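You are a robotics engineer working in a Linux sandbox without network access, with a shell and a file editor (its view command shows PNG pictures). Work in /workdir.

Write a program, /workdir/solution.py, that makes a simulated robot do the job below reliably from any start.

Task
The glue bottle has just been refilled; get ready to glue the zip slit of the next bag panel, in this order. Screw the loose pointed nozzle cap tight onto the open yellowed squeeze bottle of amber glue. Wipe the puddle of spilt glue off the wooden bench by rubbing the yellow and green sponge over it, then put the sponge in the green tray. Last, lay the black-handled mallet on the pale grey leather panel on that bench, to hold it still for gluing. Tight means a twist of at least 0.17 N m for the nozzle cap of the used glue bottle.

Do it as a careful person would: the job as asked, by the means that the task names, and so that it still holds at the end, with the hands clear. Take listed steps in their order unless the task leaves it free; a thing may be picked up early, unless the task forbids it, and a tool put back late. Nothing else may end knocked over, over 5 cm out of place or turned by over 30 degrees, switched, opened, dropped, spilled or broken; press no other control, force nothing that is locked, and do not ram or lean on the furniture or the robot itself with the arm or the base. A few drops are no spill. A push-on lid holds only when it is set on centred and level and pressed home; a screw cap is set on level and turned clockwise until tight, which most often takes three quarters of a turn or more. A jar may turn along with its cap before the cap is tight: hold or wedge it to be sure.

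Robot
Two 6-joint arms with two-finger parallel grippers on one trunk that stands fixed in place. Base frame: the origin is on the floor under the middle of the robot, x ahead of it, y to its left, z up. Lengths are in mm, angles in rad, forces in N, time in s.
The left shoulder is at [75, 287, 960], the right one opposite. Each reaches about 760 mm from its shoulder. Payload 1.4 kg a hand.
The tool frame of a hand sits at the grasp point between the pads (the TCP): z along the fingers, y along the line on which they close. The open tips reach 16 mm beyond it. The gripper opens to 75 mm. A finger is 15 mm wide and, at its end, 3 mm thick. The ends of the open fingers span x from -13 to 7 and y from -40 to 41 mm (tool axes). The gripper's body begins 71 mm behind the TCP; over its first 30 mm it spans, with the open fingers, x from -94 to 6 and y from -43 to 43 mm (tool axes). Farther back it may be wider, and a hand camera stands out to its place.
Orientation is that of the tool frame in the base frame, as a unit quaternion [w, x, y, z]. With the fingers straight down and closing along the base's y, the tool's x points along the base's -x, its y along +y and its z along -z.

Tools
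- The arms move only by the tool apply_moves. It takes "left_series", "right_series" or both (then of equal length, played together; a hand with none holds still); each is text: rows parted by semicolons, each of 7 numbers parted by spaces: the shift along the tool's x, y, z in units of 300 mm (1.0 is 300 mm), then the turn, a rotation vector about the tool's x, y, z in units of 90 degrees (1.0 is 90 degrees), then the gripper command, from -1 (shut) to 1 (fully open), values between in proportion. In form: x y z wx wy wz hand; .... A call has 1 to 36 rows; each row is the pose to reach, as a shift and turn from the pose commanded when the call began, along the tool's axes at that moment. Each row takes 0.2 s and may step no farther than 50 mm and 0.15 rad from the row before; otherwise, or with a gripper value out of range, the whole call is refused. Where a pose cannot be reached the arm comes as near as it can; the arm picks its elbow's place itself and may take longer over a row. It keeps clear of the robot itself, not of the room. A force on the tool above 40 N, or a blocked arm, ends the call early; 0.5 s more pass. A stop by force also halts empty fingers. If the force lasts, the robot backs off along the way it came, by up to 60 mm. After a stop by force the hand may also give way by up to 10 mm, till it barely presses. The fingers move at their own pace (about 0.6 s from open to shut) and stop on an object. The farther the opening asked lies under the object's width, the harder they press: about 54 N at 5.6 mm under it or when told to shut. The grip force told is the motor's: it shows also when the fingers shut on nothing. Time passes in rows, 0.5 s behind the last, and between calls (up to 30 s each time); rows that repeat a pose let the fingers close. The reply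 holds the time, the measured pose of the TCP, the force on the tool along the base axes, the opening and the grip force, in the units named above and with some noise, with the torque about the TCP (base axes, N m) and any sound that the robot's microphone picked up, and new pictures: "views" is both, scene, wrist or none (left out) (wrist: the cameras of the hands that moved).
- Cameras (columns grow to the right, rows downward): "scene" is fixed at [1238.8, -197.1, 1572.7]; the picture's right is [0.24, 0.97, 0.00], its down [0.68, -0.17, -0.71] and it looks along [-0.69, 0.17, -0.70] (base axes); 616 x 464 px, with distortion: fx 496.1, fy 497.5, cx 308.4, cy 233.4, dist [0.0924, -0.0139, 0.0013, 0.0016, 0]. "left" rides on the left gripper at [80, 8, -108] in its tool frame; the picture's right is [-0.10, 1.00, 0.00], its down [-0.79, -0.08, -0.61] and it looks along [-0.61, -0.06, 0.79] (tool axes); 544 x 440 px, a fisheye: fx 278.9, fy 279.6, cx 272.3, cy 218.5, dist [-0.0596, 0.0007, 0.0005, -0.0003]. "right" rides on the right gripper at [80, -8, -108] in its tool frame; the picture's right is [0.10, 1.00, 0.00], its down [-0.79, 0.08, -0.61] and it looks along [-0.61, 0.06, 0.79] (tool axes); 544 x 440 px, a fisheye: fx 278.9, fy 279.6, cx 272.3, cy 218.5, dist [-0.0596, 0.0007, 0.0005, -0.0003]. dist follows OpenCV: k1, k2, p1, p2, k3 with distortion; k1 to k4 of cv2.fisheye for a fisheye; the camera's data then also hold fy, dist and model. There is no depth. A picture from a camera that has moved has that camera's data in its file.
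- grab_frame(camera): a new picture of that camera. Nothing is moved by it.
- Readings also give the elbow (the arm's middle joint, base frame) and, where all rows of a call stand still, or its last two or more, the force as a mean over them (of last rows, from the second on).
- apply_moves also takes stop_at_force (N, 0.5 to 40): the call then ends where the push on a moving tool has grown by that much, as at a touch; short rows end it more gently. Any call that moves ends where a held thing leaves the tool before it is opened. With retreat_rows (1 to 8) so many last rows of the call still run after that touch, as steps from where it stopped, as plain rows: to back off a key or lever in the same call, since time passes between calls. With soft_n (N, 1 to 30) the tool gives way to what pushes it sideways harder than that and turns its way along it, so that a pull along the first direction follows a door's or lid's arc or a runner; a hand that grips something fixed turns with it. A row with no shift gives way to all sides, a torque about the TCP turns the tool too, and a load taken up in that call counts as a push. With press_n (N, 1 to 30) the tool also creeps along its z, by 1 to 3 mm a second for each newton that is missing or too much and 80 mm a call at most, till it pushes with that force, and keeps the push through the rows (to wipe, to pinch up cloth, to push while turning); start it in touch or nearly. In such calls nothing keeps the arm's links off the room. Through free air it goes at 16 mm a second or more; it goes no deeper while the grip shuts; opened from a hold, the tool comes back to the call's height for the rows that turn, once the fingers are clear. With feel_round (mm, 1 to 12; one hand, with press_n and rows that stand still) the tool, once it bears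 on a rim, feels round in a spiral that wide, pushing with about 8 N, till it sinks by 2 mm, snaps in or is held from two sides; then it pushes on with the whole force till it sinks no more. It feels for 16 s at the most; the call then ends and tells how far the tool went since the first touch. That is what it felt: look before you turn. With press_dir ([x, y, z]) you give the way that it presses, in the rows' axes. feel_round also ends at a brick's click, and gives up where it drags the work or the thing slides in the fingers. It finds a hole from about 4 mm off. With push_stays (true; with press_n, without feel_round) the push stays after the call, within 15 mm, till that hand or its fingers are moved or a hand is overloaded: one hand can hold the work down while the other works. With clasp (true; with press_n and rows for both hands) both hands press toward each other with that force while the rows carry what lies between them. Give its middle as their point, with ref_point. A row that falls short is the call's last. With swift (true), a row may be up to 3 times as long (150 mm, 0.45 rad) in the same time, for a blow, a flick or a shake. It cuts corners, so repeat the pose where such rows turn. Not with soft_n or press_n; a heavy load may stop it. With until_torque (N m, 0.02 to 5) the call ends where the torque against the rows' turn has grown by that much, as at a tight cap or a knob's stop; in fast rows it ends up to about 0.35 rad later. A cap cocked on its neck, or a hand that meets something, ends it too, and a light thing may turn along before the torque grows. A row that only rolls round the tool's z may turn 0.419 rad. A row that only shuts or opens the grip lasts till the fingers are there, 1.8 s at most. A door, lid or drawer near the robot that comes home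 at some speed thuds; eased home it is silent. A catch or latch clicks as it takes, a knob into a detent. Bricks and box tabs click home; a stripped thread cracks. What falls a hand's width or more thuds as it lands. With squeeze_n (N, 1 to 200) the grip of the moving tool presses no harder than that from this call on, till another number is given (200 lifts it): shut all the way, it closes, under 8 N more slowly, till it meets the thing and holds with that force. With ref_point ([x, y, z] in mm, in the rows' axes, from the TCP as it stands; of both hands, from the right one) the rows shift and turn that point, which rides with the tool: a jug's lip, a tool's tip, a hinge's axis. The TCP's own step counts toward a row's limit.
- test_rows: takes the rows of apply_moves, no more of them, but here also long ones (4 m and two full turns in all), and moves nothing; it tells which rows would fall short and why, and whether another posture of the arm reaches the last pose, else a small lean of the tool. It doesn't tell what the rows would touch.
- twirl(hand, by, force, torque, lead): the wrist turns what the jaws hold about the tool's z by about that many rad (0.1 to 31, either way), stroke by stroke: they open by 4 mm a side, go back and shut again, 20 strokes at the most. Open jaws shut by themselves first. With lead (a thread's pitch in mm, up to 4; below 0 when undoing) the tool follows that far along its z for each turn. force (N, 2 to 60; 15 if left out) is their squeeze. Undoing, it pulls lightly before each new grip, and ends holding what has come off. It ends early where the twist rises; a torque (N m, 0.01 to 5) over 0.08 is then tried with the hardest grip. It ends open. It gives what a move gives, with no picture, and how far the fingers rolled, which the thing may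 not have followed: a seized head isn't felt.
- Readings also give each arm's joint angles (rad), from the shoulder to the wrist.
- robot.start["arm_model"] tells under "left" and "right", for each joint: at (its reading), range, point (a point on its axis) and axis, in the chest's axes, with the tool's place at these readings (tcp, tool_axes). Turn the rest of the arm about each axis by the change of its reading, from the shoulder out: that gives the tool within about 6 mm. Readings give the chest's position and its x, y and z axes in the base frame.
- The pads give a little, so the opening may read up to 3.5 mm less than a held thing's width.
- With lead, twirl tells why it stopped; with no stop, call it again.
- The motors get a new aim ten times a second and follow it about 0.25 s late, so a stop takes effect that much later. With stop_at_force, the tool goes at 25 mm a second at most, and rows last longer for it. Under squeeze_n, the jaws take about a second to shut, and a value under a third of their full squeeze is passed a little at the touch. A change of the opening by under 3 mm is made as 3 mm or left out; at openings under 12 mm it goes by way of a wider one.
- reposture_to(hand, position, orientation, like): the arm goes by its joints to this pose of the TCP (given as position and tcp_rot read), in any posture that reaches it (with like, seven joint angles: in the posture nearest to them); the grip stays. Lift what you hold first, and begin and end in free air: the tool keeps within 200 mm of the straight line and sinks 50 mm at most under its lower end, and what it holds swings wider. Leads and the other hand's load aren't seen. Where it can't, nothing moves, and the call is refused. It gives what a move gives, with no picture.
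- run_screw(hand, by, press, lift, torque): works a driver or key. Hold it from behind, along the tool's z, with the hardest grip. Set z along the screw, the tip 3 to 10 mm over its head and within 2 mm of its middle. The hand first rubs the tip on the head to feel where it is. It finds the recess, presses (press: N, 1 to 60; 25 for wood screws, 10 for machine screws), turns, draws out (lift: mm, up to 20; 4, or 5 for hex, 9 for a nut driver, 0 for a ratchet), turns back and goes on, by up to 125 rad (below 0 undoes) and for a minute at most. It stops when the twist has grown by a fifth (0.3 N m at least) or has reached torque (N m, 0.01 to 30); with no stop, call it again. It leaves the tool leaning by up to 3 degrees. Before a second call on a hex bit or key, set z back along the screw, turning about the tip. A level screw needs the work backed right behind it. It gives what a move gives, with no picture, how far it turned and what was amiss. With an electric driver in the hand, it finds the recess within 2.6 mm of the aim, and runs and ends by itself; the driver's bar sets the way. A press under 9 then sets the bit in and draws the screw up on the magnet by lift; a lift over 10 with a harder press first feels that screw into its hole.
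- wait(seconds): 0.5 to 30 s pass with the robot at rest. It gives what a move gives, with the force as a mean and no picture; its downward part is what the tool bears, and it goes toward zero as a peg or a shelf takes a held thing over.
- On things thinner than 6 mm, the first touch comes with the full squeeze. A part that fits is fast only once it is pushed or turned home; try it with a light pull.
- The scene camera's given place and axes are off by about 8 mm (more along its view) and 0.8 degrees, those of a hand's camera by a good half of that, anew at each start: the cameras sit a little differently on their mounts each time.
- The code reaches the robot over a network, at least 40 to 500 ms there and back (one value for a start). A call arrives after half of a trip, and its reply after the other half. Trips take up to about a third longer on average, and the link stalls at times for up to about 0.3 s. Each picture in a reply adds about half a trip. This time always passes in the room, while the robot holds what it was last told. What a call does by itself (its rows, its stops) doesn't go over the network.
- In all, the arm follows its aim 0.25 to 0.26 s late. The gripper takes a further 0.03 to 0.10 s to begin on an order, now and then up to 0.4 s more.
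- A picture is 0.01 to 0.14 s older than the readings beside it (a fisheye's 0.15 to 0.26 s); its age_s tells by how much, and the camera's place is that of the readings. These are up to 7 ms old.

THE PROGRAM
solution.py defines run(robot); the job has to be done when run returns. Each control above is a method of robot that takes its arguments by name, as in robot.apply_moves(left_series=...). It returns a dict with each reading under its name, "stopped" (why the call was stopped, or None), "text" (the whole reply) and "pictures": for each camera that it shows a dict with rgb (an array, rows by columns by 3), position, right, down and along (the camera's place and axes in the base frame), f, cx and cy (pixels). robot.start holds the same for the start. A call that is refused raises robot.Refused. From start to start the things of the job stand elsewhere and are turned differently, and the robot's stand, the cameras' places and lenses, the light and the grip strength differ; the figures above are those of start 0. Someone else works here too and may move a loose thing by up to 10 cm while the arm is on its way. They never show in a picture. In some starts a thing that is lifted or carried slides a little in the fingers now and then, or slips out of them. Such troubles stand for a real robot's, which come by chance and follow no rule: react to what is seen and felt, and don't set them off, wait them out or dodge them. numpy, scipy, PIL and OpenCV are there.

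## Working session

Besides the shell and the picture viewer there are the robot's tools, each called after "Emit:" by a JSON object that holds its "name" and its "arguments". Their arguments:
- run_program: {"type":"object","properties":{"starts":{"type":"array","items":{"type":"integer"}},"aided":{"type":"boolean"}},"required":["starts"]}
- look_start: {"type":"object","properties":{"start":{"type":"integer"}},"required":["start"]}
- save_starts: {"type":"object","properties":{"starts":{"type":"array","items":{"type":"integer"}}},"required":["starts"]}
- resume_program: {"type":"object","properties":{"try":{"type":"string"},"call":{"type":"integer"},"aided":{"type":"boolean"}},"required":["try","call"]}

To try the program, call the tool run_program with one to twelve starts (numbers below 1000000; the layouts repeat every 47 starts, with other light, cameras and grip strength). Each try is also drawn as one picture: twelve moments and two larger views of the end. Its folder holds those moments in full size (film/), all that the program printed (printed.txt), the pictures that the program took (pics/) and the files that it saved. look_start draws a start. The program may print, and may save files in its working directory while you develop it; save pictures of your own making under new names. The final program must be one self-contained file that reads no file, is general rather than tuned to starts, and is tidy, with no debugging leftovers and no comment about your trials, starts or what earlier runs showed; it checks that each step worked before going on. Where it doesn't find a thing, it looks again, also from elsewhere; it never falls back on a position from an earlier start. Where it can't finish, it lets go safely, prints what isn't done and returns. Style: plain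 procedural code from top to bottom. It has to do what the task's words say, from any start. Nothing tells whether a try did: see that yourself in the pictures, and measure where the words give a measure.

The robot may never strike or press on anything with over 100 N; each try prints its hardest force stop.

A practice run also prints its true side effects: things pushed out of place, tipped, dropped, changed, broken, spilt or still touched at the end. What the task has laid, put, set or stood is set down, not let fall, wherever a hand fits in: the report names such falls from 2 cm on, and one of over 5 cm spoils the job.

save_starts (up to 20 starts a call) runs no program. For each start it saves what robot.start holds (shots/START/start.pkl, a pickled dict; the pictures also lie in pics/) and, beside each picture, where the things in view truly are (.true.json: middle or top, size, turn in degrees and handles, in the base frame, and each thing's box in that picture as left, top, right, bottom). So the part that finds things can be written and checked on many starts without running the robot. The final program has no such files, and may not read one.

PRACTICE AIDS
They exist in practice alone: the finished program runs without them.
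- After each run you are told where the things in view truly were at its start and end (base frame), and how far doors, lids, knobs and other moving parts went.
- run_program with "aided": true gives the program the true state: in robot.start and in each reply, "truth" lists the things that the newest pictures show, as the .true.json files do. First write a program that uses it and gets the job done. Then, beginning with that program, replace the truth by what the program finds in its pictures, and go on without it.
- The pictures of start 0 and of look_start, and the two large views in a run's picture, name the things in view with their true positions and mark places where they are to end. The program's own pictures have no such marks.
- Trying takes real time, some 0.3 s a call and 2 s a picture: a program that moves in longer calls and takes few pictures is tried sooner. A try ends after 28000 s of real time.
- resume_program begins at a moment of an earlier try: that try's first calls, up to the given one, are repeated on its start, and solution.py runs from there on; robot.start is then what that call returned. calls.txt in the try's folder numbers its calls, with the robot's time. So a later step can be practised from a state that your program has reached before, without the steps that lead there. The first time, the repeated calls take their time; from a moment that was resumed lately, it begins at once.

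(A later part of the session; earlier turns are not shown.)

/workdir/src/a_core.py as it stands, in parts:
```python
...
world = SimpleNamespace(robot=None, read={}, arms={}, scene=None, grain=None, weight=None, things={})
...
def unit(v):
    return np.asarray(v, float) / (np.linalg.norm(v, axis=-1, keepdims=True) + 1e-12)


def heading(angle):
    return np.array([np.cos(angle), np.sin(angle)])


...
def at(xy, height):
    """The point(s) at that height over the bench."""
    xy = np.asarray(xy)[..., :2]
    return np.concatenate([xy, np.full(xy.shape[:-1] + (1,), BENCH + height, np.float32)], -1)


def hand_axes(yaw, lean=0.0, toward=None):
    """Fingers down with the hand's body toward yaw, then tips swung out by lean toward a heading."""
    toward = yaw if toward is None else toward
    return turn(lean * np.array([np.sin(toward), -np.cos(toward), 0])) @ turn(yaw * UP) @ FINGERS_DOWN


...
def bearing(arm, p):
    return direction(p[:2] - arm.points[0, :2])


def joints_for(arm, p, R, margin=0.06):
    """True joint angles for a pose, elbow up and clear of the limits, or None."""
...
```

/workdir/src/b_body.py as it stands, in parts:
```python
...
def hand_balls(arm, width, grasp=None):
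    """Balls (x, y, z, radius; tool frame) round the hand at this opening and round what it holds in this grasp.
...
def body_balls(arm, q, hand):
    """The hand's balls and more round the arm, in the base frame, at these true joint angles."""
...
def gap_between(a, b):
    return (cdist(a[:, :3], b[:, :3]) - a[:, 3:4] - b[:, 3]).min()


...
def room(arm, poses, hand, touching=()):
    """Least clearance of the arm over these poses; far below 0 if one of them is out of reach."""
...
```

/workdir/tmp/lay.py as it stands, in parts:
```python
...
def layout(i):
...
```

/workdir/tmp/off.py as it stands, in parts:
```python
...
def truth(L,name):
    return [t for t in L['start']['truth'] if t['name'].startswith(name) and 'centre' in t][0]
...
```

```bash
cd /workdir && cat src/dev.py src/exp.py src/exp_head.py src/exp_twist.py; echo ------; cat tmp/off.py tmp/lay.py tmp/t29.py; echo -----; cat tmp/t22.py
```

```text
# ---- dev
import pickle, time as _t
np.set_printoptions(precision=2,suppress=True,linewidth=170)
CALLS=[]; VIEWS=[]
class Spy:
    def __init__(s,r): s.r=r; s.start=r.start; s.Refused=r.Refused
    def __getattr__(s,n):
        f=getattr(s.r,n)
        def g(**k):
            o=f(**k); CALLS.append((n,k,o)); return o
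        return g
_mv=make_view
def make_view(p,n):
    v=_mv(p,n); v.call=len(CALLS); v.told=(v.p,v.R); VIEWS.append(v); return v
def dump():
    keep=('name','rgb','p','R','fx','fy','cx','cy','dist','fisheye','located','q','call','support','told','bodies')
    pickle.dump(dict(start=world.robot.start,calls=CALLS,views=[{k:getattr(v,k) for k in keep if hasattr(v,k)} for v in VIEWS],arms=world.arms),open('log.pkl','wb'))
def thing(name):
    return [t for t in world.robot.start['truth'] if t['name'].startswith(name) and 'centre' in t][0]
def deg(R,R0=None): return np.degrees(rotvec(R@(FINGERS_DOWN if R0 is None else R0).T))
def tr(name):
    return [t for t in world.read['truth'] if t['name'].startswith(name) and 'centre' in t]
def st(arm,tag='',name=None):
    p,R=tool_pose(arm); r=world.read; n=arm.name
    print(len(CALLS),tag,(p-[0,0,760]).round(1),'z',R[:,2].round(2),'op',r[n+'_opening'],'F',r[n+'_wrist_force'],'T',r[n+'_torque'],*[(t['centre'],t.get('yaw'),t.get('tilt')) for t in (tr(name) if name else [])])
def run(robot):
    world.robot=Spy(robot)
    try:
        V=survey(); arm=world.arms['right']
        for n in BLOCKS:
            c=candidates(n,V,np.array([600,-50]),np.array([300,580]),1)[0]; c.blocks=list(BLOCKS[n]); world.things[n]=c
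        m=world.things['mallet']
        G=[make_grasp('mallet',np.array([s,0,14]),tilted(180,l),50,3) for s,l in ((20,43),(60,30),(100,25))]
        G+=[make_grasp('mallet',np.array([-109,-sd*t,15.5]),tilted(90*sd,l),54,3) for sd in (-1,1) for t,l in ((24,40),(30,50))]
        for g in G:
            if pick_room(arm,g,m)<3: print('skip',pick_room(arm,g,m)); continue
            set_grip(arm,g.width); travel(arm,*lifted(g,m.xy,m.yaw,70)); v=look(arm); V=[v,look_from_scene()]
            c=candidates('mallet',V,m.xy,100,1)[0]; fit_flat(c,V); print('mallet',v.located,c.xy,np.degrees(c.yaw),c.score); m.xy,m.yaw=c.xy,c.yaw
            for h in (45,20,10,3,0,0): steer(arm,*lifted(g,m.xy,m.yaw,h))
            st(arm,'down','two'); print(pose_gap(*lifted(g,m.xy,m.yaw,0),*tool_pose(arm)))
            set_grip(arm,0); st(arm,'shut','two'); arm.load=g
            drive(arm,[lifted(g,m.xy,m.yaw,h) for h in (10,20,45,70)]); note(robot.wait(seconds=1)); st(arm,'up','two'); print(pose_gap(*lifted(g,m.xy,m.yaw,70),*tool_pose(arm))); look(arm)
            note(robot.wait(seconds=3)); st(arm,'up','two')
            for h in (45,20,10,3): steer(arm,*lifted(g,m.xy,m.yaw,h))
            arm.load=None; drive(arm,[lifted(g,m.xy,m.yaw,0)],1); st(arm,'set','two')
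            set_grip(arm,g.width); drive(arm,[lifted(g,m.xy,m.yaw,h) for h in (10,20,45,70)]); st(arm,'away','two')
    finally: dump()
def st(arm,tag=''):
    p,R=tool_pose(arm); r=world.read; n=arm.name
    t={x['name'][:4]:x for x in r.get('truth',[])}
    print(len(CALLS),tag,p-[0,0,760],'lean %.1f %.1f'%(np.degrees(np.arcsin(-R[2,0])),np.degrees(np.arcsin(R[2,1]))),'yaw %.0f'%np.degrees(np.arctan2(R[1,1],R[0,1])-np.pi/2),'op',r[n+'_opening'],'F',r[n+'_wrist_force'],'T',r[n+'_torque'],r['stopped'],*[(*[int(c) for c in t[k]['centre']],int(t[k]['yaw']),t[k]['tilt']) for k in ('used','nozz') if k in t])
STIFF=np.array([70,70,70,20,20,20.])
DRAG=np.array([2,9,6,4,2,3])/1000
def loaded(arm,q,force):
    p,R,P,A=chain(arm,q+arm.bias)
    return q+np.cross(A,p-P)@force/1000/STIFF
def go(arm,qs,step=15,**o):
    poses=[arm.aim]
    for q in qs: poses+=between(poses[-1],chain(arm,q)[:2],step)
    return play(arm,poses[1:]+poses[-1:],**o)
def lagof(arm):
    return joints_for(arm,*arm.aim,-0.2)-read_joints(arm)
def steer(arm,p,R):
    q=need_joints(arm,p,R); e=q-read_joints(arm); lag=lagof(arm)
    way=np.sign(e)*(np.abs(e)>0.0008)
    lag=np.where(way==0,lag,np.where(way*lag>DRAG,lag,way*DRAG))
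    go(arm,[q+lag])
def drive(arm,poses,press,**o):
    qs=[read_joints(arm)]+[need_joints(arm,*x) for x in poses]
    return go(arm,[loaded(arm,b,[0,0,-press])+DRAG*np.clip((b-a)/0.002,-1,1) for a,b in zip(qs,qs[1:])],20,**o)
def run(robot):
    world.robot=Spy(robot); LEAN=np.radians(14)
    try:
        V=survey()
        arm=world.arms['right']; left=world.arms['left']
        bt=thing('used'); F=turn(np.radians(bt['yaw'])*UP)
        vs=[]
        for yaw in (40,-40):
            swing(arm,at(bt['centre'],165),hand_axes(np.radians(yaw),LEAN)); vs.append(look(arm))
        bot,s=fit_round(vs,BOTTLE,at(bt['centre'],0),16,F); bot,s=fit_round(vs,BOTTLE,bot,3,F); print('bottle',bot,s)
        cap=at(thing('nozzle')['centre'],0); R=hand_axes(np.radians(-20),LEAN)
        swing(arm,at(cap,165),R); glide(arm,at(cap,90),R); v=look(arm)
        cap,s=fit_round([v],CAP,cap,16); print('cap',cap,s)
        set_grip(arm,48)
        off=R@[-3,0,10]
        for h in (45,30,20,14,10,10):
            steer(arm,at(cap,h)-off,R); st(arm,'down'); print('     err',pose_gap(at(cap,h)-off,R,*tool_pose(arm)),lagof(arm)*1000)
        set_grip(arm,0,40); st(arm,'shut')
        v=look(arm); p,Rr=tool_pose(arm); c2,s=fit_round([v],CAP,cap,4); held=(c2-p)@Rr; print('cap',c2,s,held)
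        glide(arm,at(cap,170),R); st(arm,'lifted')
        bearing=np.arctan2(*(bot-arm.points[0])[1::-1])
        y0=bearing+np.radians(95)
        def pose(h,yaw,held):
            R=hand_axes(yaw,LEAN); return at(bot,h)-R@held,R
        swing(arm,*pose(150,y0,held)); v=look(arm); p,Rr=tool_pose(arm)
        up=R.T@UP; fr=Rr@R.T
        c3,s=fit_round([v],CAP,p+Rr@held,4,fr); held=(c3-p)@Rr; print('held',held,s)
        b2,s=fit_round([v],BOTTLE,bot,4,F); print('bottle',b2,s)
        for h in (140,132,126,122,119,116,113,110,108):
            steer(arm,*pose(h,y0,held)); st(arm,'down %d'%h); print('     err',pose_gap(*pose(h,y0,held),*tool_pose(arm)),lagof(arm)*1000)
            if h==132: look(arm)
        for stroke in range(2):
            p,Rr=tool_pose(arm); h=(p+Rr@held)[2]-BENCH; y1=y0-np.radians(190)
            drive(arm,[pose(h,y0,held)],12)
            drive(arm,[pose(h,y0-np.radians(d),held) for d in np.linspace(6,190,30)],12); st(arm,'turn')
            h-=2.1
            drive(arm,[pose(h,y1,held)],0); st(arm,'eased')
            set_grip(arm,45)
            if stroke==0:
                drive(arm,[pose(h,y,held) for y in np.linspace(y1,y0,28)],0); steer(arm,*pose(h,y0,held)); set_grip(arm,0,60)
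        hd=np.radians(-55); LEAN=0; held=np.array([-2,0,19.]); ya=hd+np.radians(20)
        glide(arm,*pose(h,ya,held)); steer(arm,*pose(h,ya,held)); look(arm); steer(arm,*pose(h,ya,held)); set_grip(arm,0,60); st(arm,'regrip')
        RL=hand_axes(hd,np.radians(78))
        swing(left,at(bot[:2]-150*heading(hd),200),hand_axes(hd,np.radians(50))); v=look(left); print(v.located)
        swing(left,at(bot[:2]-100*heading(hd),120),RL); v=look(left); print(v.located)
        for u,hh in ((70,95),(45,85),(25,83),(16,83),(16,83)):
            steer(left,at(bot[:2]-u*heading(hd),hh),RL); st(left,'left')
        set_grip(left,0,20); st(left,'hold'); look(arm); look_from_scene(); snap(left)
        for stroke in range(7):
            drive(arm,[pose(h,ya,held)],5)
            for k in range(1,6):
                drive(arm,[pose(h,ya-np.radians(8*k-d),held) for d in (4,0)],5); note(world.robot.wait(seconds=0.5)); st(arm,'turn'); print('     L',world.read['left_wrist_force'],world.read['left_torque'],[l for l in CALLS[-2][2]['text'].split('\n') if not l.startswith(('left_','right','chest','time_s'))])
                if world.read['right_torque'][2]>0.7: break
            if stroke==0: look_from_scene(); look(arm)
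            if world.read['right_torque'][2]>0.7: break
            h-=0.4
            drive(arm,[pose(h,ya-np.radians(40),held)],0)
            set_grip(arm,40); drive(arm,[pose(h,ya-np.radians(d),held) for d in np.linspace(34,0,6)],0); set_grip(arm,0,60)
        p,Rr=tool_pose(arm); drive(arm,[(p,Rr)],0); set_grip(arm,45); st(arm,'open')
        set_grip(left,75); glide(left,at(bot[:2]-100*heading(hd),120)); st(left,'away')
        set_grip(arm,60); glide(arm,at(bot,200)); look(arm); look_from_scene()
    finally: dump()
------
import pickle,sys,glob,numpy as np,cv2
np.set_printoptions(precision=2,suppress=True,linewidth=170)
for f in sorted(glob.glob('/workdir/src/[a-g]_*.py')): exec(compile(open(f).read(),f,'exec'))
def loadlog(d):
    L=pickle.load(open(f'/workdir/runs/{d}/log.pkl','rb')); V=[]
    for v in L['views']:
        pic=dict(rgb=v['rgb'],position=v['p'],right=v['R'][:,0],down=v['R'][:,1],along=v['R'][:,2],f=v['fx'],fy=v['fy'],cx=v['cx'],cy=v['cy'],dist=v['dist'],model='fisheye' if v['fisheye'] else 'radial')
        w=make_view(pic,v['name'])
        for k in v:
            if k!='rgb': setattr(w,k,v[k])
        V.append(w)
    L['V']=V; L['by']={v.call:v for v in V if v.call>0}; L['scene']=[v for v in V if v.name=='scene'][0]
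    return L
def ring(xy,r,h,n=60):
    a=np.linspace(0,2*np.pi,n); return at(np.asarray(xy)+r*np.c_[np.cos(a),np.sin(a)],h)
def crop(v,X,half,size=450,curves=(),gain=1):
    c=project(v,np.array(X,float)); s=size/(2*half)
    M=np.array([[s,0,size/2-s*c[0]],[0,s,size/2-s*c[1]]],np.float32)
    im=cv2.warpAffine(v.rgb[:,:,::-1].copy(),M,(size,size),flags=cv2.INTER_CUBIC)
    if gain!=1: im=np.clip((im.astype(np.float32)-np.median(im,(0,1)))*gain+128,0,255).astype(np.uint8)
    for cu in curves:
        for u in project(v,cu)@M[:,:2].T+M[:,2]: cv2.circle(im,(int(u[0]*8),int(u[1]*8)),8,(255,0,0),-1,cv2.LINE_AA,3)
    cv2.putText(im,f'{v.name} {v.call}',(4,14),0,0.5,(0,0,255),1)
    return im
def grid(ims,n,f='/workdir/tmp/m.png'):
    ims=list(ims)
    while len(ims)%n: ims.append(ims[0]*0)
    cv2.imwrite(f,np.vstack([np.hstack(ims[i:i+n]) for i in range(0,len(ims),n)]))
def truth(L,name):
    return [t for t in L['start']['truth'] if t['name'].startswith(name) and 'centre' in t][0]
def state(L,call):
    world.read.update(L['start'])
    for c in L['calls'][:call]: world.read.update(c[2])
    world.arms=L['arms']
def bodies(L):
    for v in L['V']:
        if not hasattr(v,'bodies'):
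            state(L,v.call); v.bodies={a.name:(read_joints(a),hand_balls(a,opening(a))) for a in world.arms.values()}
    state(L,len(L['calls']))
exec(open('/workdir/tmp/off.py').read())
import time
sys.path.insert(0,'/workdir/tmp'); import kin
def tr(i,n):
    for k in (i,i+47):
        if k>59: break
        for c in ('scene','left','right'):
            for t in kin.truth(k,c):
                if t['name'].startswith(n) and 'centre' in t: return t
def axis(t):
    c=np.array(t['corners'])[:,:2]; return direction(max([c[1]-c[0],c[2]-c[1]],key=np.linalg.norm))
def mk(n,xy,yaw): return SimpleNamespace(name=n,xy=np.array(xy[:2],float),yaw=yaw,blocks=list(BLOCKS[n]))
def layout(i):
    st=kin.load(i); world.read.update(st); world.arms={n:make_arm(n,st) for n in ('left','right')}
    T={}
    T['bottle']=mk('bottle',tr(i,'used')['centre'],np.radians(tr(i,'used')['yaw'])); T['cap']=mk('cap',tr(i,'nozz')['centre'],0)
    T['sponge']=mk('sponge',tr(i,'spon')['centre'],axis(tr(i,'spon'))); T['panel']=mk('panel',tr(i,'top pan')['centre'],np.radians(71))
    t=tr(i,'tray'); T['tray']=mk('tray',t['centre'],np.radians(t['yaw'])) if t else mk('tray',[560,400],0)
    T['mallet']=mk('mallet',tr(i,'two')['centre'],np.radians(tr(i,'two')['yaw']-90))
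    world.things=T; return T
exec(open('/workdir/tmp/lay.py').read())
def lifts():
    return [make_grasp("mallet", np.array([s, 0, 14.5]), tilted(yaw, lean), 44, 3, lean / 30 + abs(s + 52) / 12) for lean in (12,20,28,35,41,46) for yaw in (0,180) for s in (-52,-35,-68)]
def slides():
    G=[]
    for lean, side in itertools.product((10, 20, 28, 36, 43, 50,53), (-1, 1)):
        for s, roll in itertools.product((-72,-45,-15,25,60,95), (0, -16, 16)):
            G.append(make_grasp("mallet", np.array([s, 0, 14.0]), tilted(90 + 90 * side, lean, roll), 44, 3, lean / 30 + abs(s + 55) / 80 + abs(roll) / 10))
        G.append(make_grasp("mallet", np.array([-109, -side * 25, 15.5]), tilted(90 * side, lean), 54, 3, 1 + lean / 30))
    return G
rng=np.random.default_rng(0); nf=0
for i in range(47):
    T=layout(i); del T['cap']; T['bottle'].blocks.append((0,0,6,6,6,174)); T['sponge'].xy=T['tray'].xy; r=world.arms['right']; m=T['mallet']; t=time.time()
    def extra(g):
        c=tightness(pick_room(r,g,m)); 
        return c if c>50 else c+best_rest(r,g)[1]
    g,c=cheapest(lifts(),extra); g2,c2=cheapest(lifts(),lambda g:best_rest(r,g)[1]); g3,c3=cheapest(slides(),lambda g:tightness(pick_room(r,g,m)))
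    xy=m.xy.copy(); f=0
    for a in range(4):
        m.xy=xy+80*heading(a*np.pi/2); f+=cheapest(slides(),lambda g:tightness(pick_room(r,g,m)))[0] is None
    nf+=f
    d=lambda g:'-' if g is None else '%s %s'%((g.p+g.R@[-3,0,10]).round(0)[:2],g.R[:2,2].round(2))
    print(i,'direct %.1f'%c,'| best %.1f'%c2,d(g2),'| slide %.1f'%c3,d(g3),'moved fails',f,flush=True)
print(nf)
-----
exec(open('/workdir/tmp/off.py').read())
import time
sys.path.insert(0,'/workdir/tmp'); import kin
N=dict(bottle='used',cap='nozz',sponge='spon',tray='tray',panel='top pan',mallet='two')
def tr(i,n):
    for c in ('scene','left','right'):
        for t in kin.truth(i,c):
            if t['name'].startswith(n) and 'centre' in t: return t
for s in range(94,106):
    L=loadlog(f'016_start{s}'); bodies(L); V=[v for v in L['V'] if v.call<13 and (v.located or v.name=='scene')]; t0=time.time(); out=''
    for n in N:
        C=candidates(n,V,np.array([600,-50]),np.array([300,580]),2); c=C[0]
        if n in('cap','bottle'): fit_upright(c,V); fit_upright(C[1],V)
        else: fit_flat(c,V)
        t=tr(s%47,N[n]) if s%47 else None
        try: t=truth(L,N[n])
        except IndexError: t=dict(centre=[0,0])
        out+=' | %s %s %.2f/%.2f'%(n[:3],np.round(c.xy-t['centre'][:2]).astype(int),c.score,C[1].score)
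        if hasattr(c,'fit'): out+=' f%.2f/%.2f'%(c.fit,C[1].fit)
        if n=='mallet': out+=' %.0f'%((np.degrees(c.yaw)-t.get('yaw',0)+90+180)%360-180)
    print(s,out,'%.1fs'%(time.time()-t0))
```

View /workdir/start0/pics/000_scene.png

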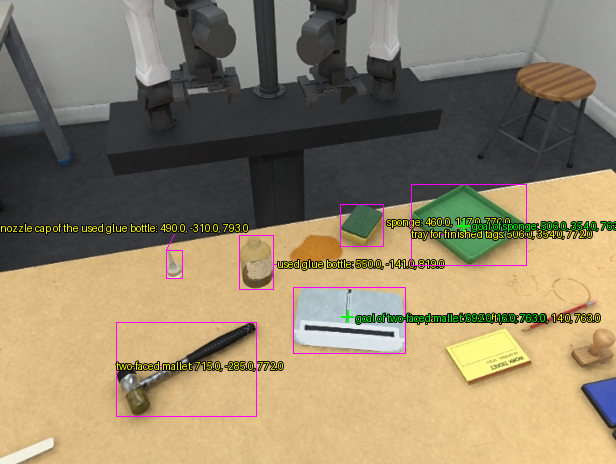

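```bash
cd /workdir && cat > tmp/t30.py <<'EOF'
exec(open('/workdir/tmp/lay.py').read())
def run_of(ok):
    best=(0,0);s=None
    for i,v in enumerate(list(ok)+[False]):
        if v and s is None: s=i
        if not v and s is not None:
            if i-s>best[1]-best[0]: best=(s,i)
            s=None
    return best
for i in range(47):
    T=layout(i); b=T['bottle']; r=world.arms['right']; l=world.arms['left']; t=time.time(); b.blocks.append((0,0,6,6,6,174))
    xy0=b.xy.copy(); out=''
    for sh in (0,35):
        b.xy=xy0+sh*unit(r.points[0,:2]-xy0)
        lefts=[]
        for d in (-30,-20,-10,0,10,20,30):
            for lean in (78,72):
                hd=bearing(l,b.xy)+np.radians(d); R=hand_axes(hd,np.radians(lean)); p=at(b.xy-16*heading(hd),83)
                q=joints_for(l,p,R)
                if q is None: continue
                gap=room(l,[(p,R),(p-40*R[:,2],R),(p-80*R[:,2],R)],hand_balls(l,75),('bottle',))
                if gap>4: lefts.append((d,lean,body_balls(l,q,hand_balls(l,60)),gap))
        yaws=np.arange(-120,121,10)
        out+=' || sh%d nl%d'%(sh,len(lefts))
        for lean in (0,8,15,24,32):
            B=[]
            for y in yaws:
                R=hand_axes(np.radians(y),np.radians(lean)); p=at(b.xy,115)-R@[-3,0,10]
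                q=joints_for(r,p,R); q2=joints_for(r,p+[0,0,25],R)
                B.append(None if q is None or q2 is None else body_balls(r,q,hand_balls(r,40)))
            best=(0,)
            for d,ll,LB,gap in lefts:
                a,e=run_of([x is not None and gap_between(x,LB)>8 for x in B])
                if e>a: best=max(best,(10*(e-a-1),yaws[a],d,ll))
            out+=' |%d: %s'%(lean,' '.join(map(str,best)))
    print(i,'r%.0f l%.0f'%(np.linalg.norm(xy0-r.points[0,:2]),np.linalg.norm(xy0-l.points[0,:2])),out,flush=True)
EOF
time python tmp/t30.py
```

```text
0 r515 l659  || sh0 nl12 |0: 0 |8: 0 |15: 40 10 20 78 |24: 0 80 10 78 |32: 30 60 -10 78 || sh35 nl13 |0: 30 -100 10 78 |8: 50 -20 10 78 |15: 40 20 30 78 |24: 0 100 30 78 |32: 50 50 -20 78
1 r340 l590  || sh0 nl14 |0: 130 -90 30 78 |8: 50 -10 30 78 |15: 30 0 20 78 |24: 0 90 30 78 |32: 90 30 -30 78 || sh35 nl14 |0: 140 -100 30 78 |8: 60 -70 -20 78 |15: 30 10 30 78 |24: 0 |32: 80 30 -30 78
2 r487 l716  || sh0 nl14 |0: 20 -110 0 78 |8: 50 0 30 78 |15: 30 20 30 78 |24: 0 90 20 78 |32: 50 40 -30 78 || sh35 nl14 |0: 70 -110 10 78 |8: 60 -60 -20 78 |15: 30 0 10 78 |24: 0 |32: 60 40 -30 78
3 r349 l637  || sh0 nl14 |0: 130 -90 30 78 |8: 50 -10 30 78 |15: 40 -100 30 78 |24: 0 90 30 78 |32: 80 30 -30 78 || sh35 nl14 |0: 140 -100 30 78 |8: 60 -70 -20 78 |15: 30 0 20 78 |24: 0 |32: 80 30 -30 78
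4 r390 l634  || sh0 nl14 |0: 130 -90 30 78 |8: 50 -40 0 78 |15: 40 10 30 78 |24: 0 90 30 78 |32: 80 30 -30 78 || sh35 nl14 |0: 130 -90 30 78 |8: 50 -20 20 78 |15: 30 0 20 78 |24: 0 90 30 78 |32: 80 30 -30 78
5 r435 l573  || sh0 nl12 |0: 130 -80 30 78 |8: 50 0 30 78 |15: 30 10 20 78 |24: 0 100 30 78 |32: 60 60 -10 78 || sh35 nl13 |0: 140 -90 30 78 |8: 60 -60 -20 78 |15: 30 20 30 78 |24: 0 |32: 70 50 -20 78
6 r463 l588  || sh0 nl13 |0: 50 -90 20 78 |8: 50 -20 10 78 |15: 40 20 30 78 |24: 0 100 30 78 |32: 60 50 -20 78 || sh35 nl14 |0: 130 -80 30 78 |8: 50 0 30 78 |15: 30 10 20 78 |24: 0 100 30 78 |32: 80 40 -30 78
7 r337 l582  || sh0 nl14 |0: 130 -90 30 78 |8: 50 -10 30 78 |15: 30 0 20 78 |24: 0 90 30 78 |32: 90 30 -30 78 || sh35 nl14 |0: 140 -100 30 78 |8: 60 -70 -20 78 |15: 30 10 30 78 |24: 0 30 30 78 |32: 90 30 -30 78
8 r345 l628  || sh0 nl14 |0: 130 -90 30 78 |8: 50 -10 30 78 |15: 40 -100 30 78 |24: 0 90 30 78 |32: 80 30 -30 78 || sh35 nl14 |0: 140 -100 30 78 |8: 60 -70 -20 78 |15: 30 0 20 78 |24: 0 |32: 80 30 -30 78
9 r438 l619  || sh0 nl14 |0: 130 -80 30 78 |8: 60 -70 -30 78 |15: 40 -90 30 78 |24: 0 100 30 78 |32: 70 40 -30 78 || sh35 nl14 |0: 140 -90 30 78 |8: 50 -60 -20 78 |15: 30 10 20 78 |24: 0 90 30 78 |32: 80 40 -30 78
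10 r495 l717  || sh0 nl14 |0: 10 -110 0 78 |8: 0 |15: 30 20 30 78 |24: 0 80 10 78 |32: 50 40 -30 78 || sh35 nl14 |0: 60 -110 10 78 |8: 60 -70 -30 78 |15: 30 10 20 78 |24: 0 100 30 78 |32: 60 40 -30 78
11 r440 l568  || sh0 nl14 |0: 130 -80 30 78 |8: 50 -10 20 78 |15: 30 10 20 78 |24: 0 100 30 78 |32: 80 40 -30 78 || sh35 nl14 |0: 140 -90 30 78 |8: 60 -70 -30 78 |15: 30 20 30 78 |24: 0 100 30 78 |32: 80 40 -30 78
12 r346 l656  || sh0 nl14 |0: 140 -100 30 78 |8: 60 -80 -30 78 |15: 30 0 20 78 |24: 0 90 30 78 |32: 70 30 -30 78 || sh35 nl14 |0: 140 -100 30 78 |8: 50 -60 -10 78 |15: 30 0 20 78 |24: 0 80 30 78 |32: 80 20 -30 78
13 r336 l625  || sh0 nl14 |0: 130 -90 30 78 |8: 60 -80 -30 78 |15: 30 0 20 78 |24: 0 90 30 78 |32: 80 30 -30 78 || sh35 nl14 |0: 140 -100 30 78 |8: 50 -60 -10 78 |15: 30 0 20 78 |24: 0 80 30 78 |32: 90 20 -30 78
14 r471 l526  || sh0 nl13 |0: 30 -80 30 78 |8: 50 -40 -10 78 |15: 30 30 30 78 |24: 0 100 30 78 |32: 60 60 -20 78 || sh35 nl14 |0: 130 -80 30 78 |8: 50 -20 10 78 |15: 40 20 30 78 |24: 0 100 30 78 |32: 80 40 -30 78
15 r339 l647  || sh0 nl14 |0: 140 -100 30 78 |8: 60 -80 -30 78 |15: 30 0 20 78 |24: 0 90 30 78 |32: 70 30 -30 78 || sh35 nl14 |0: 140 -100 30 78 |8: 50 -60 -10 78 |15: 30 0 20 78 |24: 0 80 30 78 |32: 80 20 -30 78
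16 r421 l663  || sh0 nl14 |0: 140 -90 30 78 |8: 50 -50 -10 78 |15: 30 0 10 78 |24: 0 90 30 78 |32: 80 30 -30 78 || sh35 nl14 |0: 130 -90 30 78 |8: 50 -30 10 78 |15: 40 10 30 78 |24: 0 90 30 78 |32: 80 30 -30 78
17 r407 l570  || sh0 nl14 |0: 140 -90 30 78 |8: 60 -70 -30 78 |15: 30 20 30 78 |24: 0 100 30 78 |32: 80 40 -30 78 || sh35 nl14 |0: 130 -90 30 78 |8: 50 -40 0 78 |15: 40 10 30 78 |24: 0 90 30 78 |32: 90 30 -30 78
18 r387 l546  || sh0 nl13 |0: 140 -90 30 78 |8: 50 -60 -20 78 |15: 30 20 30 78 |24: 0 90 30 78 |32: 70 50 -20 78 || sh35 nl14 |0: 130 -90 30 78 |8: 50 -30 10 78 |15: 40 10 30 78 |24: 0 90 30 78 |32: 90 30 -30 78
19 r417 l667  || sh0 nl14 |0: 130 -90 30 78 |8: 50 -50 -10 78 |15: 40 10 30 78 |24: 0 90 30 78 |32: 80 30 -30 78 || sh35 nl14 |0: 130 -90 30 78 |8: 50 -30 10 78 |15: 40 0 20 78 |24: 0 90 30 78 |32: 80 30 -30 78
20 r449 l766  || sh0 nl3 |0: 80 -120 0 78 |8: 50 -30 10 78 |15: 40 -10 10 78 |24: 0 70 10 78 |32: 40 50 -10 78 || sh35 nl12 |0: 130 -90 30 78 |8: 50 -10 30 78 |15: 40 -100 30 78 |24: 0 90 30 78 |32: 60 30 -30 78
21 r403 l623  || sh0 nl14 |0: 140 -90 30 78 |8: 50 -50 -10 78 |15: 30 10 20 78 |24: 0 90 30 78 |32: 80 30 -30 78 || sh35 nl14 |0: 130 -90 30 78 |8: 50 -30 10 78 |15: 40 10 30 78 |24: 0 90 30 78 |32: 80 30 -30 78
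22 r477 l621  || sh0 nl12 |0: 20 -90 20 78 |8: 50 -20 10 78 |15: 40 20 30 78 |24: 0 100 30 78 |32: 40 60 -10 78 || sh35 nl12 |0: 130 -80 30 78 |8: 50 0 30 78 |15: 40 -90 30 78 |24: 0 100 30 78 |32: 50 60 -10 78
23 r456 l614  || sh0 nl14 |0: 60 -90 20 78 |8: 50 -10 20 78 |15: 30 10 20 78 |24: 0 100 30 78 |32: 70 40 -30 78 || sh35 nl14 |0: 140 -90 30 78 |8: 60 -70 -30 78 |15: 30 10 20 78 |24: 0 100 30 78 |32: 80 40 -30 78
24 r319 l540  || sh0 nl14 |0: 130 -90 30 78 |8: 60 -80 -30 78 |15: 30 10 30 78 |24: 0 90 30 78 |32: 90 30 -30 78 || sh35 nl14 |0: 130 -90 30 78 |8: 50 -60 -10 78 |15: 30 10 30 78 |24: 0 80 30 78 |32: 100 20 -30 78
25 r401 l639  || sh0 nl14 |0: 130 -90 30 78 |8: 50 -50 -10 78 |15: 40 10 30 78 |24: 0 90 30 78 |32: 80 30 -30 78 || sh35 nl14 |0: 130 -90 30 78 |8: 50 -20 20 78 |15: 40 10 30 78 |24: 0 90 30 78 |32: 80 30 -30 78
26 r412 l601  || sh0 nl14 |0: 140 -90 30 78 |8: 60 -60 -20 78 |15: 30 10 20 78 |24: 0 |32: 80 40 -30 78 || sh35 nl14 |0: 130 -90 30 78 |8: 50 -40 0 78 |15: 40 10 30 78 |24: 0 90 30 78 |32: 90 30 -30 78
27 r524 l730  || sh0 nl14 |0: 0 |8: 0 |15: 0 |24: 0 70 0 78 |32: 40 40 -30 78 || sh35 nl14 |0: 10 -100 10 78 |8: 50 0 30 78 |15: 30 20 30 78 |24: 0 90 20 78 |32: 50 40 -30 78
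28 r493 l675  || sh0 nl12 |0: 10 -100 10 78 |8: 0 |15: 40 20 30 78 |24: 0 90 20 78 |32: 30 60 -10 78 || sh35 nl13 |0: 60 -100 10 78 |8: 50 0 30 78 |15: 40 -90 30 78 |24: 0 100 30 78 |32: 50 50 -20 78
29 r465 l683  || sh0 nl14 |0: 40 -100 10 78 |8: 60 -70 -30 78 |15: 30 10 20 78 |24: 0 100 30 78 |32: 60 40 -30 78 || sh35 nl14 |0: 140 -90 30 78 |8: 50 -60 -20 78 |15: 30 0 10 78 |24: 0 80 20 78 |32: 60 40 -30 78
30 r433 l643  || sh0 nl14 |0: 140 -90 30 78 |8: 60 -70 -30 78 |15: 30 10 20 78 |24: 0 100 30 78 |32: 70 40 -30 78 || sh35 nl14 |0: 130 -90 30 78 |8: 50 -50 -10 78 |15: 40 10 30 78 |24: 0 90 30 78 |32: 80 30 -30 78
31 r394 l645  || sh0 nl14 |0: 130 -90 30 78 |8: 50 -40 0 78 |15: 40 10 30 78 |24: 0 90 30 78 |32: 80 30 -30 78 || sh35 nl14 |0: 130 -90 30 78 |8: 50 -20 20 78 |15: 40 -100 30 78 |24: 0 90 30 78 |32: 80 30 -30 78
32 r458 l656  || sh0 nl14 |0: 60 -100 10 78 |8: 50 0 30 78 |15: 40 -90 30 78 |24: 0 100 30 78 |32: 60 40 -30 78 || sh35 nl14 |0: 140 -90 30 78 |8: 60 -60 -20 78 |15: 30 10 20 78 |24: 0 40 30 78 |32: 70 40 -30 78
33 r393 l518  || sh0 nl14 |0: 130 -80 30 78 |8: 60 -60 -20 78 |15: 30 20 30 78 |24: 0 100 30 78 |32: 80 40 -30 78 || sh35 nl14 |0: 120 -80 30 78 |8: 50 -40 0 78 |15: 40 10 30 78 |24: 0 90 30 78 |32: 90 30 -30 78
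34 r453 l696  || sh0 nl14 |0: 70 -110 10 78 |8: 60 -60 -20 78 |15: 30 0 10 78 |24: 0 |32: 60 40 -30 78 || sh35 nl14 |0: 130 -90 30 78 |8: 50 -50 -10 78 |15: 40 10 30 78 |24: 0 90 30 78 |32: 70 30 -30 78
35 r359 l518  || sh0 nl14 |0: 120 -80 30 78 |8: 50 -40 0 78 |15: 40 10 30 78 |24: 0 90 30 78 |32: 90 30 -30 78 || sh35 nl14 |0: 130 -90 30 78 |8: 50 -10 30 78 |15: 30 10 30 78 |24: 0 90 30 78 |32: 90 30 -30 78
36 r361 l485  || sh0 nl14 |0: 120 -80 30 78 |8: 50 -40 0 78 |15: 40 10 30 78 |24: 0 90 30 78 |32: 90 30 -30 78 || sh35 nl14 |0: 120 -80 30 78 |8: 60 -80 -30 78 |15: 30 10 30 78 |24: 0 90 30 78 |32: 90 30 -30 78
37 r471 l590  || sh0 nl12 |0: 40 -90 20 78 |8: 50 -30 0 78 |15: 40 20 30 78 |24: 0 100 30 78 |32: 50 60 -10 78 || sh35 nl13 |0: 130 -80 30 78 |8: 50 0 30 78 |15: 30 10 20 78 |24: 0 100 30 78 |32: 70 50 -20 78
38 r379 l655  || sh0 nl14 |0: 130 -90 30 78 |8: 50 -20 20 78 |15: 40 0 20 78 |24: 0 90 30 78 |32: 80 30 -30 78 || sh35 nl14 |0: 130 -90 30 78 |8: 60 -80 -30 78 |15: 30 0 20 78 |24: 0 90 30 78 |32: 80 30 -30 78
39 r335 l513  || sh0 nl14 |0: 120 -80 30 78 |8: 50 -20 20 78 |15: 30 10 30 78 |24: 0 90 30 78 |32: 90 30 -30 78 || sh35 nl14 |0: 130 -90 30 78 |8: 60 -70 -20 78 |15: 30 10 30 78 |24: 0 |32: 90 30 -30 78
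40 r460 l645  || sh0 nl13 |0: 60 -100 10 78 |8: 50 0 30 78 |15: 30 10 20 78 |24: 0 100 30 78 |32: 50 50 -20 78 || sh35 nl14 |0: 140 -90 30 78 |8: 60 -70 -30 78 |15: 30 10 20 78 |24: 0 80 10 78 |32: 70 40 -30 78
41 r376 l640  || sh0 nl14 |0: 130 -90 30 78 |8: 50 -30 10 78 |15: 40 0 20 78 |24: 0 90 30 78 |32: 80 30 -30 78 || sh35 nl14 |0: 130 -90 30 78 |8: 50 -10 30 78 |15: 40 -100 30 78 |24: 0 90 30 78 |32: 80 30 -30 78
42 r339 l600  || sh0 nl14 |0: 130 -90 30 78 |8: 50 -10 30 78 |15: 30 0 20 78 |24: 0 90 30 78 |32: 80 30 -30 78 || sh35 nl14 |0: 140 -100 30 78 |8: 60 -70 -20 78 |15: 30 10 30 78 |24: 0 80 30 78 |32: 80 30 -30 78
43 r411 l576  || sh0 nl14 |0: 140 -90 30 78 |8: 60 -70 -30 78 |15: 30 20 30 78 |24: 0 100 30 78 |32: 80 40 -30 78 || sh35 nl14 |0: 130 -90 30 78 |8: 50 -40 0 78 |15: 40 10 30 78 |24: 0 90 30 78 |32: 90 30 -30 78
44 r327 l491  || sh0 nl14 |0: 120 -80 30 78 |8: 50 -10 30 78 |15: 30 10 30 78 |24: 0 90 30 78 |32: 90 30 -30 78 || sh35 nl14 |0: 120 -80 30 78 |8: 50 -60 -10 78 |15: 30 10 30 78 |24: 0 80 30 78 |32: 90 30 -30 78
45 r376 l551  || sh0 nl12 |0: 130 -90 30 78 |8: 50 -50 -10 78 |15: 40 10 30 78 |24: 0 90 30 78 |32: 70 50 -10 78 || sh35 nl13 |0: 130 -90 30 78 |8: 50 -20 20 78 |15: 30 10 30 78 |24: 0 90 30 78 |32: 90 30 -30 78
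46 r484 l665  || sh0 nl12 |0: 20 -100 10 78 |8: 50 -10 20 78 |15: 40 20 30 78 |24: 0 100 30 78 |32: 40 60 -10 78 || sh35 nl13 |0: 80 -100 10 78 |8: 50 0 30 78 |15: 30 10 20 78 |24: 0 100 30 78 |32: 50 50 -20 78
real	0m33.867s
user	0m33.801s
sys	0m0.112s
```

```bash
cd /workdir && cat > tmp/t31.py <<'EOF'
import sys,numpy as np,collections
sys.path.insert(0,'/workdir/tmp'); import kin
D=collections.defaultdict(list)
for i in range(47):
    seen={}
    for c in ('scene','left','right'):
        for t in kin.truth(i,c):
            if 'centre' in t: seen[t['name']]=t
    for n,t in seen.items(): D[n].append(t['centre']+list(t.get('size',[0,0,0])))
for n,v in D.items():
    v=np.array(v); print(n,len(v),v[:,:3].min(0),v[:,:3].max(0),v[0,3:])
EOF
python tmp/t31.py; grep -n "turn\b" runs/015_start3/printed.txt | cut -c1-170 | tail -32
```

```text
used glue bottle 47 [ 327. -322.  819.] [577. -46. 819.] [ 65.  56. 118.]
sponge 47 [335.  64. 776.] [604. 293. 776.] [0. 0. 0.]
two-faced mallet 47 [ 488. -524.  772.] [ 828. -181.  772.] [ 85. 250.  32.]
top panel of the left pile 47 [600. -36. 761.] [700.  64. 763.] [0. 0. 0.]
nozzle cap of the used glue bottle 47 [ 390. -360.  793.] [ 490. -260.  793.] [32. 31. 67.]
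tray for finished tags 32 [399. 235. 772.] [582. 460. 772.] [180. 180.  25.]
glue brush 17 [ 435. -776.  765.] [ 535. -676.  765.] [ 12.  11. 170.]
lid of the glue pot 11 [ 460. -800.  818.] [ 510. -750.  818.] [74. 74. 12.]
glue pot 8 [ 460. -800.  791.] [ 510. -750.  791.] [68. 68. 62.]
steel star stamp 1 [ 430. -819.  767.] [ 430. -819.  767.] [ 16.  16. 100.]
38:43 turn [ 405.32 -229.13  127.15] lean 14.2 -0.5 yaw -84 op 30.5 F [-1.2, -0.7, 12.1] T [0.02, -0.03, 0.05] None (403, -237, 819, 90, 0) (403, -237, 902, -154, 0)
40:50 turn [ 404.76 -229.93  124.84] lean 14.1 -0.6 yaw -84 op 30.2 F [-0.6, -0.7, 12.0] T [0.08, 0.0, 0.07] None (403, -237, 819, 88, 0) (403, -237, 900, 16, 1)
51:73 turn [ 403.43 -234.72  125.43] lean -0.1 -0.2 yaw -42 op 30.0 F [3.8, 0.0, 5.2] T [-0.08, 0.06, 0.06] None (402, -238, 819, 89, 1) (402, -238, 900, 8, 1)
53:75 turn [ 403.8  -234.72  125.26] lean -0.1 -0.3 yaw -51 op 30.0 F [3.8, -0.1, 5.9] T [-0.03, 0.06, 0.1] None (402, -238, 819, 89, 1) (402, -238, 899, 0, 1)
55:77 turn [ 404.48 -234.49  125.22] lean -0.1 -0.3 yaw -59 op 30.0 F [3.7, -0.1, 4.9] T [-0.02, 0.01, 0.12] None (402, -239, 819, 89, 1) (403, -238, 899, -8, 1)
57:79 turn [ 404.9  -234.43  125.1 ] lean 0.2 -0.1 yaw -67 op 30.0 F [3.7, -0.2, 6.3] T [-0.03, 0.04, 0.07] None (402, -239, 819, 89, 1) (402, -238, 899, -16, 1)
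59:81 turn [ 405.53 -233.95  125.07] lean 0.2 -0.1 yaw -74 op 30.0 F [3.8, 0.2, 5.0] T [-0.08, 0.04, 0.09] None (402, -239, 819, 89, 1) (403, -238, 899, -24, 1)
61:90 turn [ 404.23 -235.24  125.28] lean 0.3 -0.3 yaw -43 op 30.2 F [2.1, -0.1, 3.6] T [0.0, 0.05, 0.1] None (402, -239, 819, 89, 1) (403, -238, 899, -31, 1)
63:92 turn [ 404.61 -235.55  125.18] lean 0.1 -0.1 yaw -50 op 30.2 F [3.3, -0.3, 4.1] T [-0.07, 0.01, 0.06] None (402, -239, 819, 89, 1) (403, -239, 899, -39, 1)
65:94 turn [ 405.02 -235.34  125.11] lean 0.3 -0.1 yaw -59 op 30.2 F [3.8, -0.1, 5.7] T [-0.07, 0.05, 0.07] None (403, -239, 819, 89, 1) (403, -239, 899, -47, 1)
67:96 turn [ 405.43 -235.3   124.95] lean 0.3 -0.2 yaw -67 op 30.2 F [3.6, 0.0, 5.2] T [-0.06, 0.01, 0.07] None (403, -239, 819, 89, 1) (403, -239, 899, -55, 1)
69:98 turn [ 405.79 -235.17  124.49] lean 0.3 -0.1 yaw -75 op 30.2 F [4.0, -0.3, 5.1] T [-0.12, 0.03, 0.11] None (403, -239, 819, 89, 1) (403, -239, 899, -63, 1)
71:105 turn [ 404.53 -235.03  124.97] lean 0.1 -0.3 yaw -42 op 30.2 F [3.4, 0.4, 5.2] T [-0.02, -0.04, 0.09] None (403, -239, 819, 90, 1) (404, -239, 899, -70, 1)
73:107 turn [ 404.71 -235.04  124.79] lean 0.2 -0.2 yaw -51 op 30.2 F [2.7, -0.2, 4.7] T [-0.03, 0.04, 0.08] None (403, -239, 819, 90, 1) (404, -239, 899, -79, 1)
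75:109 turn [ 405.21 -234.83  124.91] lean 0.2 -0.2 yaw -59 op 30.2 F [2.9, -0.5, 4.4] T [-0.06, -0.04, 0.1] None (403, -239, 819, 90, 1) (404, -239, 899, -86, 1)
77:111 turn [ 405.63 -234.79  124.86] lean 0.4 -0.1 yaw -67 op 30.2 F [3.0, -0.6, 5.5] T [-0.08, 0.05, 0.13] None (403, -239, 819, 90, 1) (404, -239, 898, -94, 1)
79:113 turn [ 405.99 -234.76  124.79] lean 0.4 -0.1 yaw -75 op 30.2 F [3.9, 0.2, 5.2] T [-0.1, 0.04, 0.02] None (403, -239, 819, 90, 1) (404, -239, 898, -103, 1)
81:120 turn [ 404.24 -235.34  124.67] lean 0.2 -0.1 yaw -43 op 30.5 F [3.4, 1.0, 6.2] T [-0.05, 0.07, 0.05] None (403, -239, 819, 90, 0) (404, -239, 898, -110, 0)
83:122 turn [ 404.82 -235.05  124.49] lean 0.2 -0.3 yaw -51 op 30.5 F [2.5, 0.3, 4.5] T [0.01, -0.07, 0.09] None (403, -239, 819, 90, 1) (404, -239, 898, -118, 1)
85:124 turn [ 405.03 -235.25  124.3 ] lean 0.1 -0.2 yaw -58 op 30.5 F [4.0, -1.1, 5.2] T [-0.03, 0.01, 0.17] None (403, -239, 819, 90, 0) (404, -239, 898, -125, 0)
87:126 turn [ 405.35 -234.83  124.23] lean 0.2 0.0 yaw -65 op 30.2 F [3.0, -0.5, 5.3] T [-0.03, 0.04, 0.28] None (403, -240, 819, 90, 0) (404, -239, 898, -133, 0)
89:128 turn [ 405.5  -234.79  124.09] lean 0.4 0.2 yaw -73 op 30.2 F [4.6, -0.4, 5.9] T [0.0, 0.02, 0.37] None (403, -240, 819, 90, 0) (403, -239, 898, -140, 0)
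91:135 turn [ 403.27 -235.56  124.76] lean 0.2 -0.3 yaw -41 op 30.0 F [2.9, -0.4, 5.5] T [0.07, -0.02, 0.36] None (403, -240, 819, 89, 0) (403, -240, 898, -146, 0)
93:137 turn [ 401.79 -236.14  124.55] lean 0.3 -0.4 yaw -46 op 30.2 F [3.1, -2.4, 5.8] T [0.18, -0.1, 0.78] None (401, -240, 819, 85, 0) (401, -240, 898, -150, 0)
```

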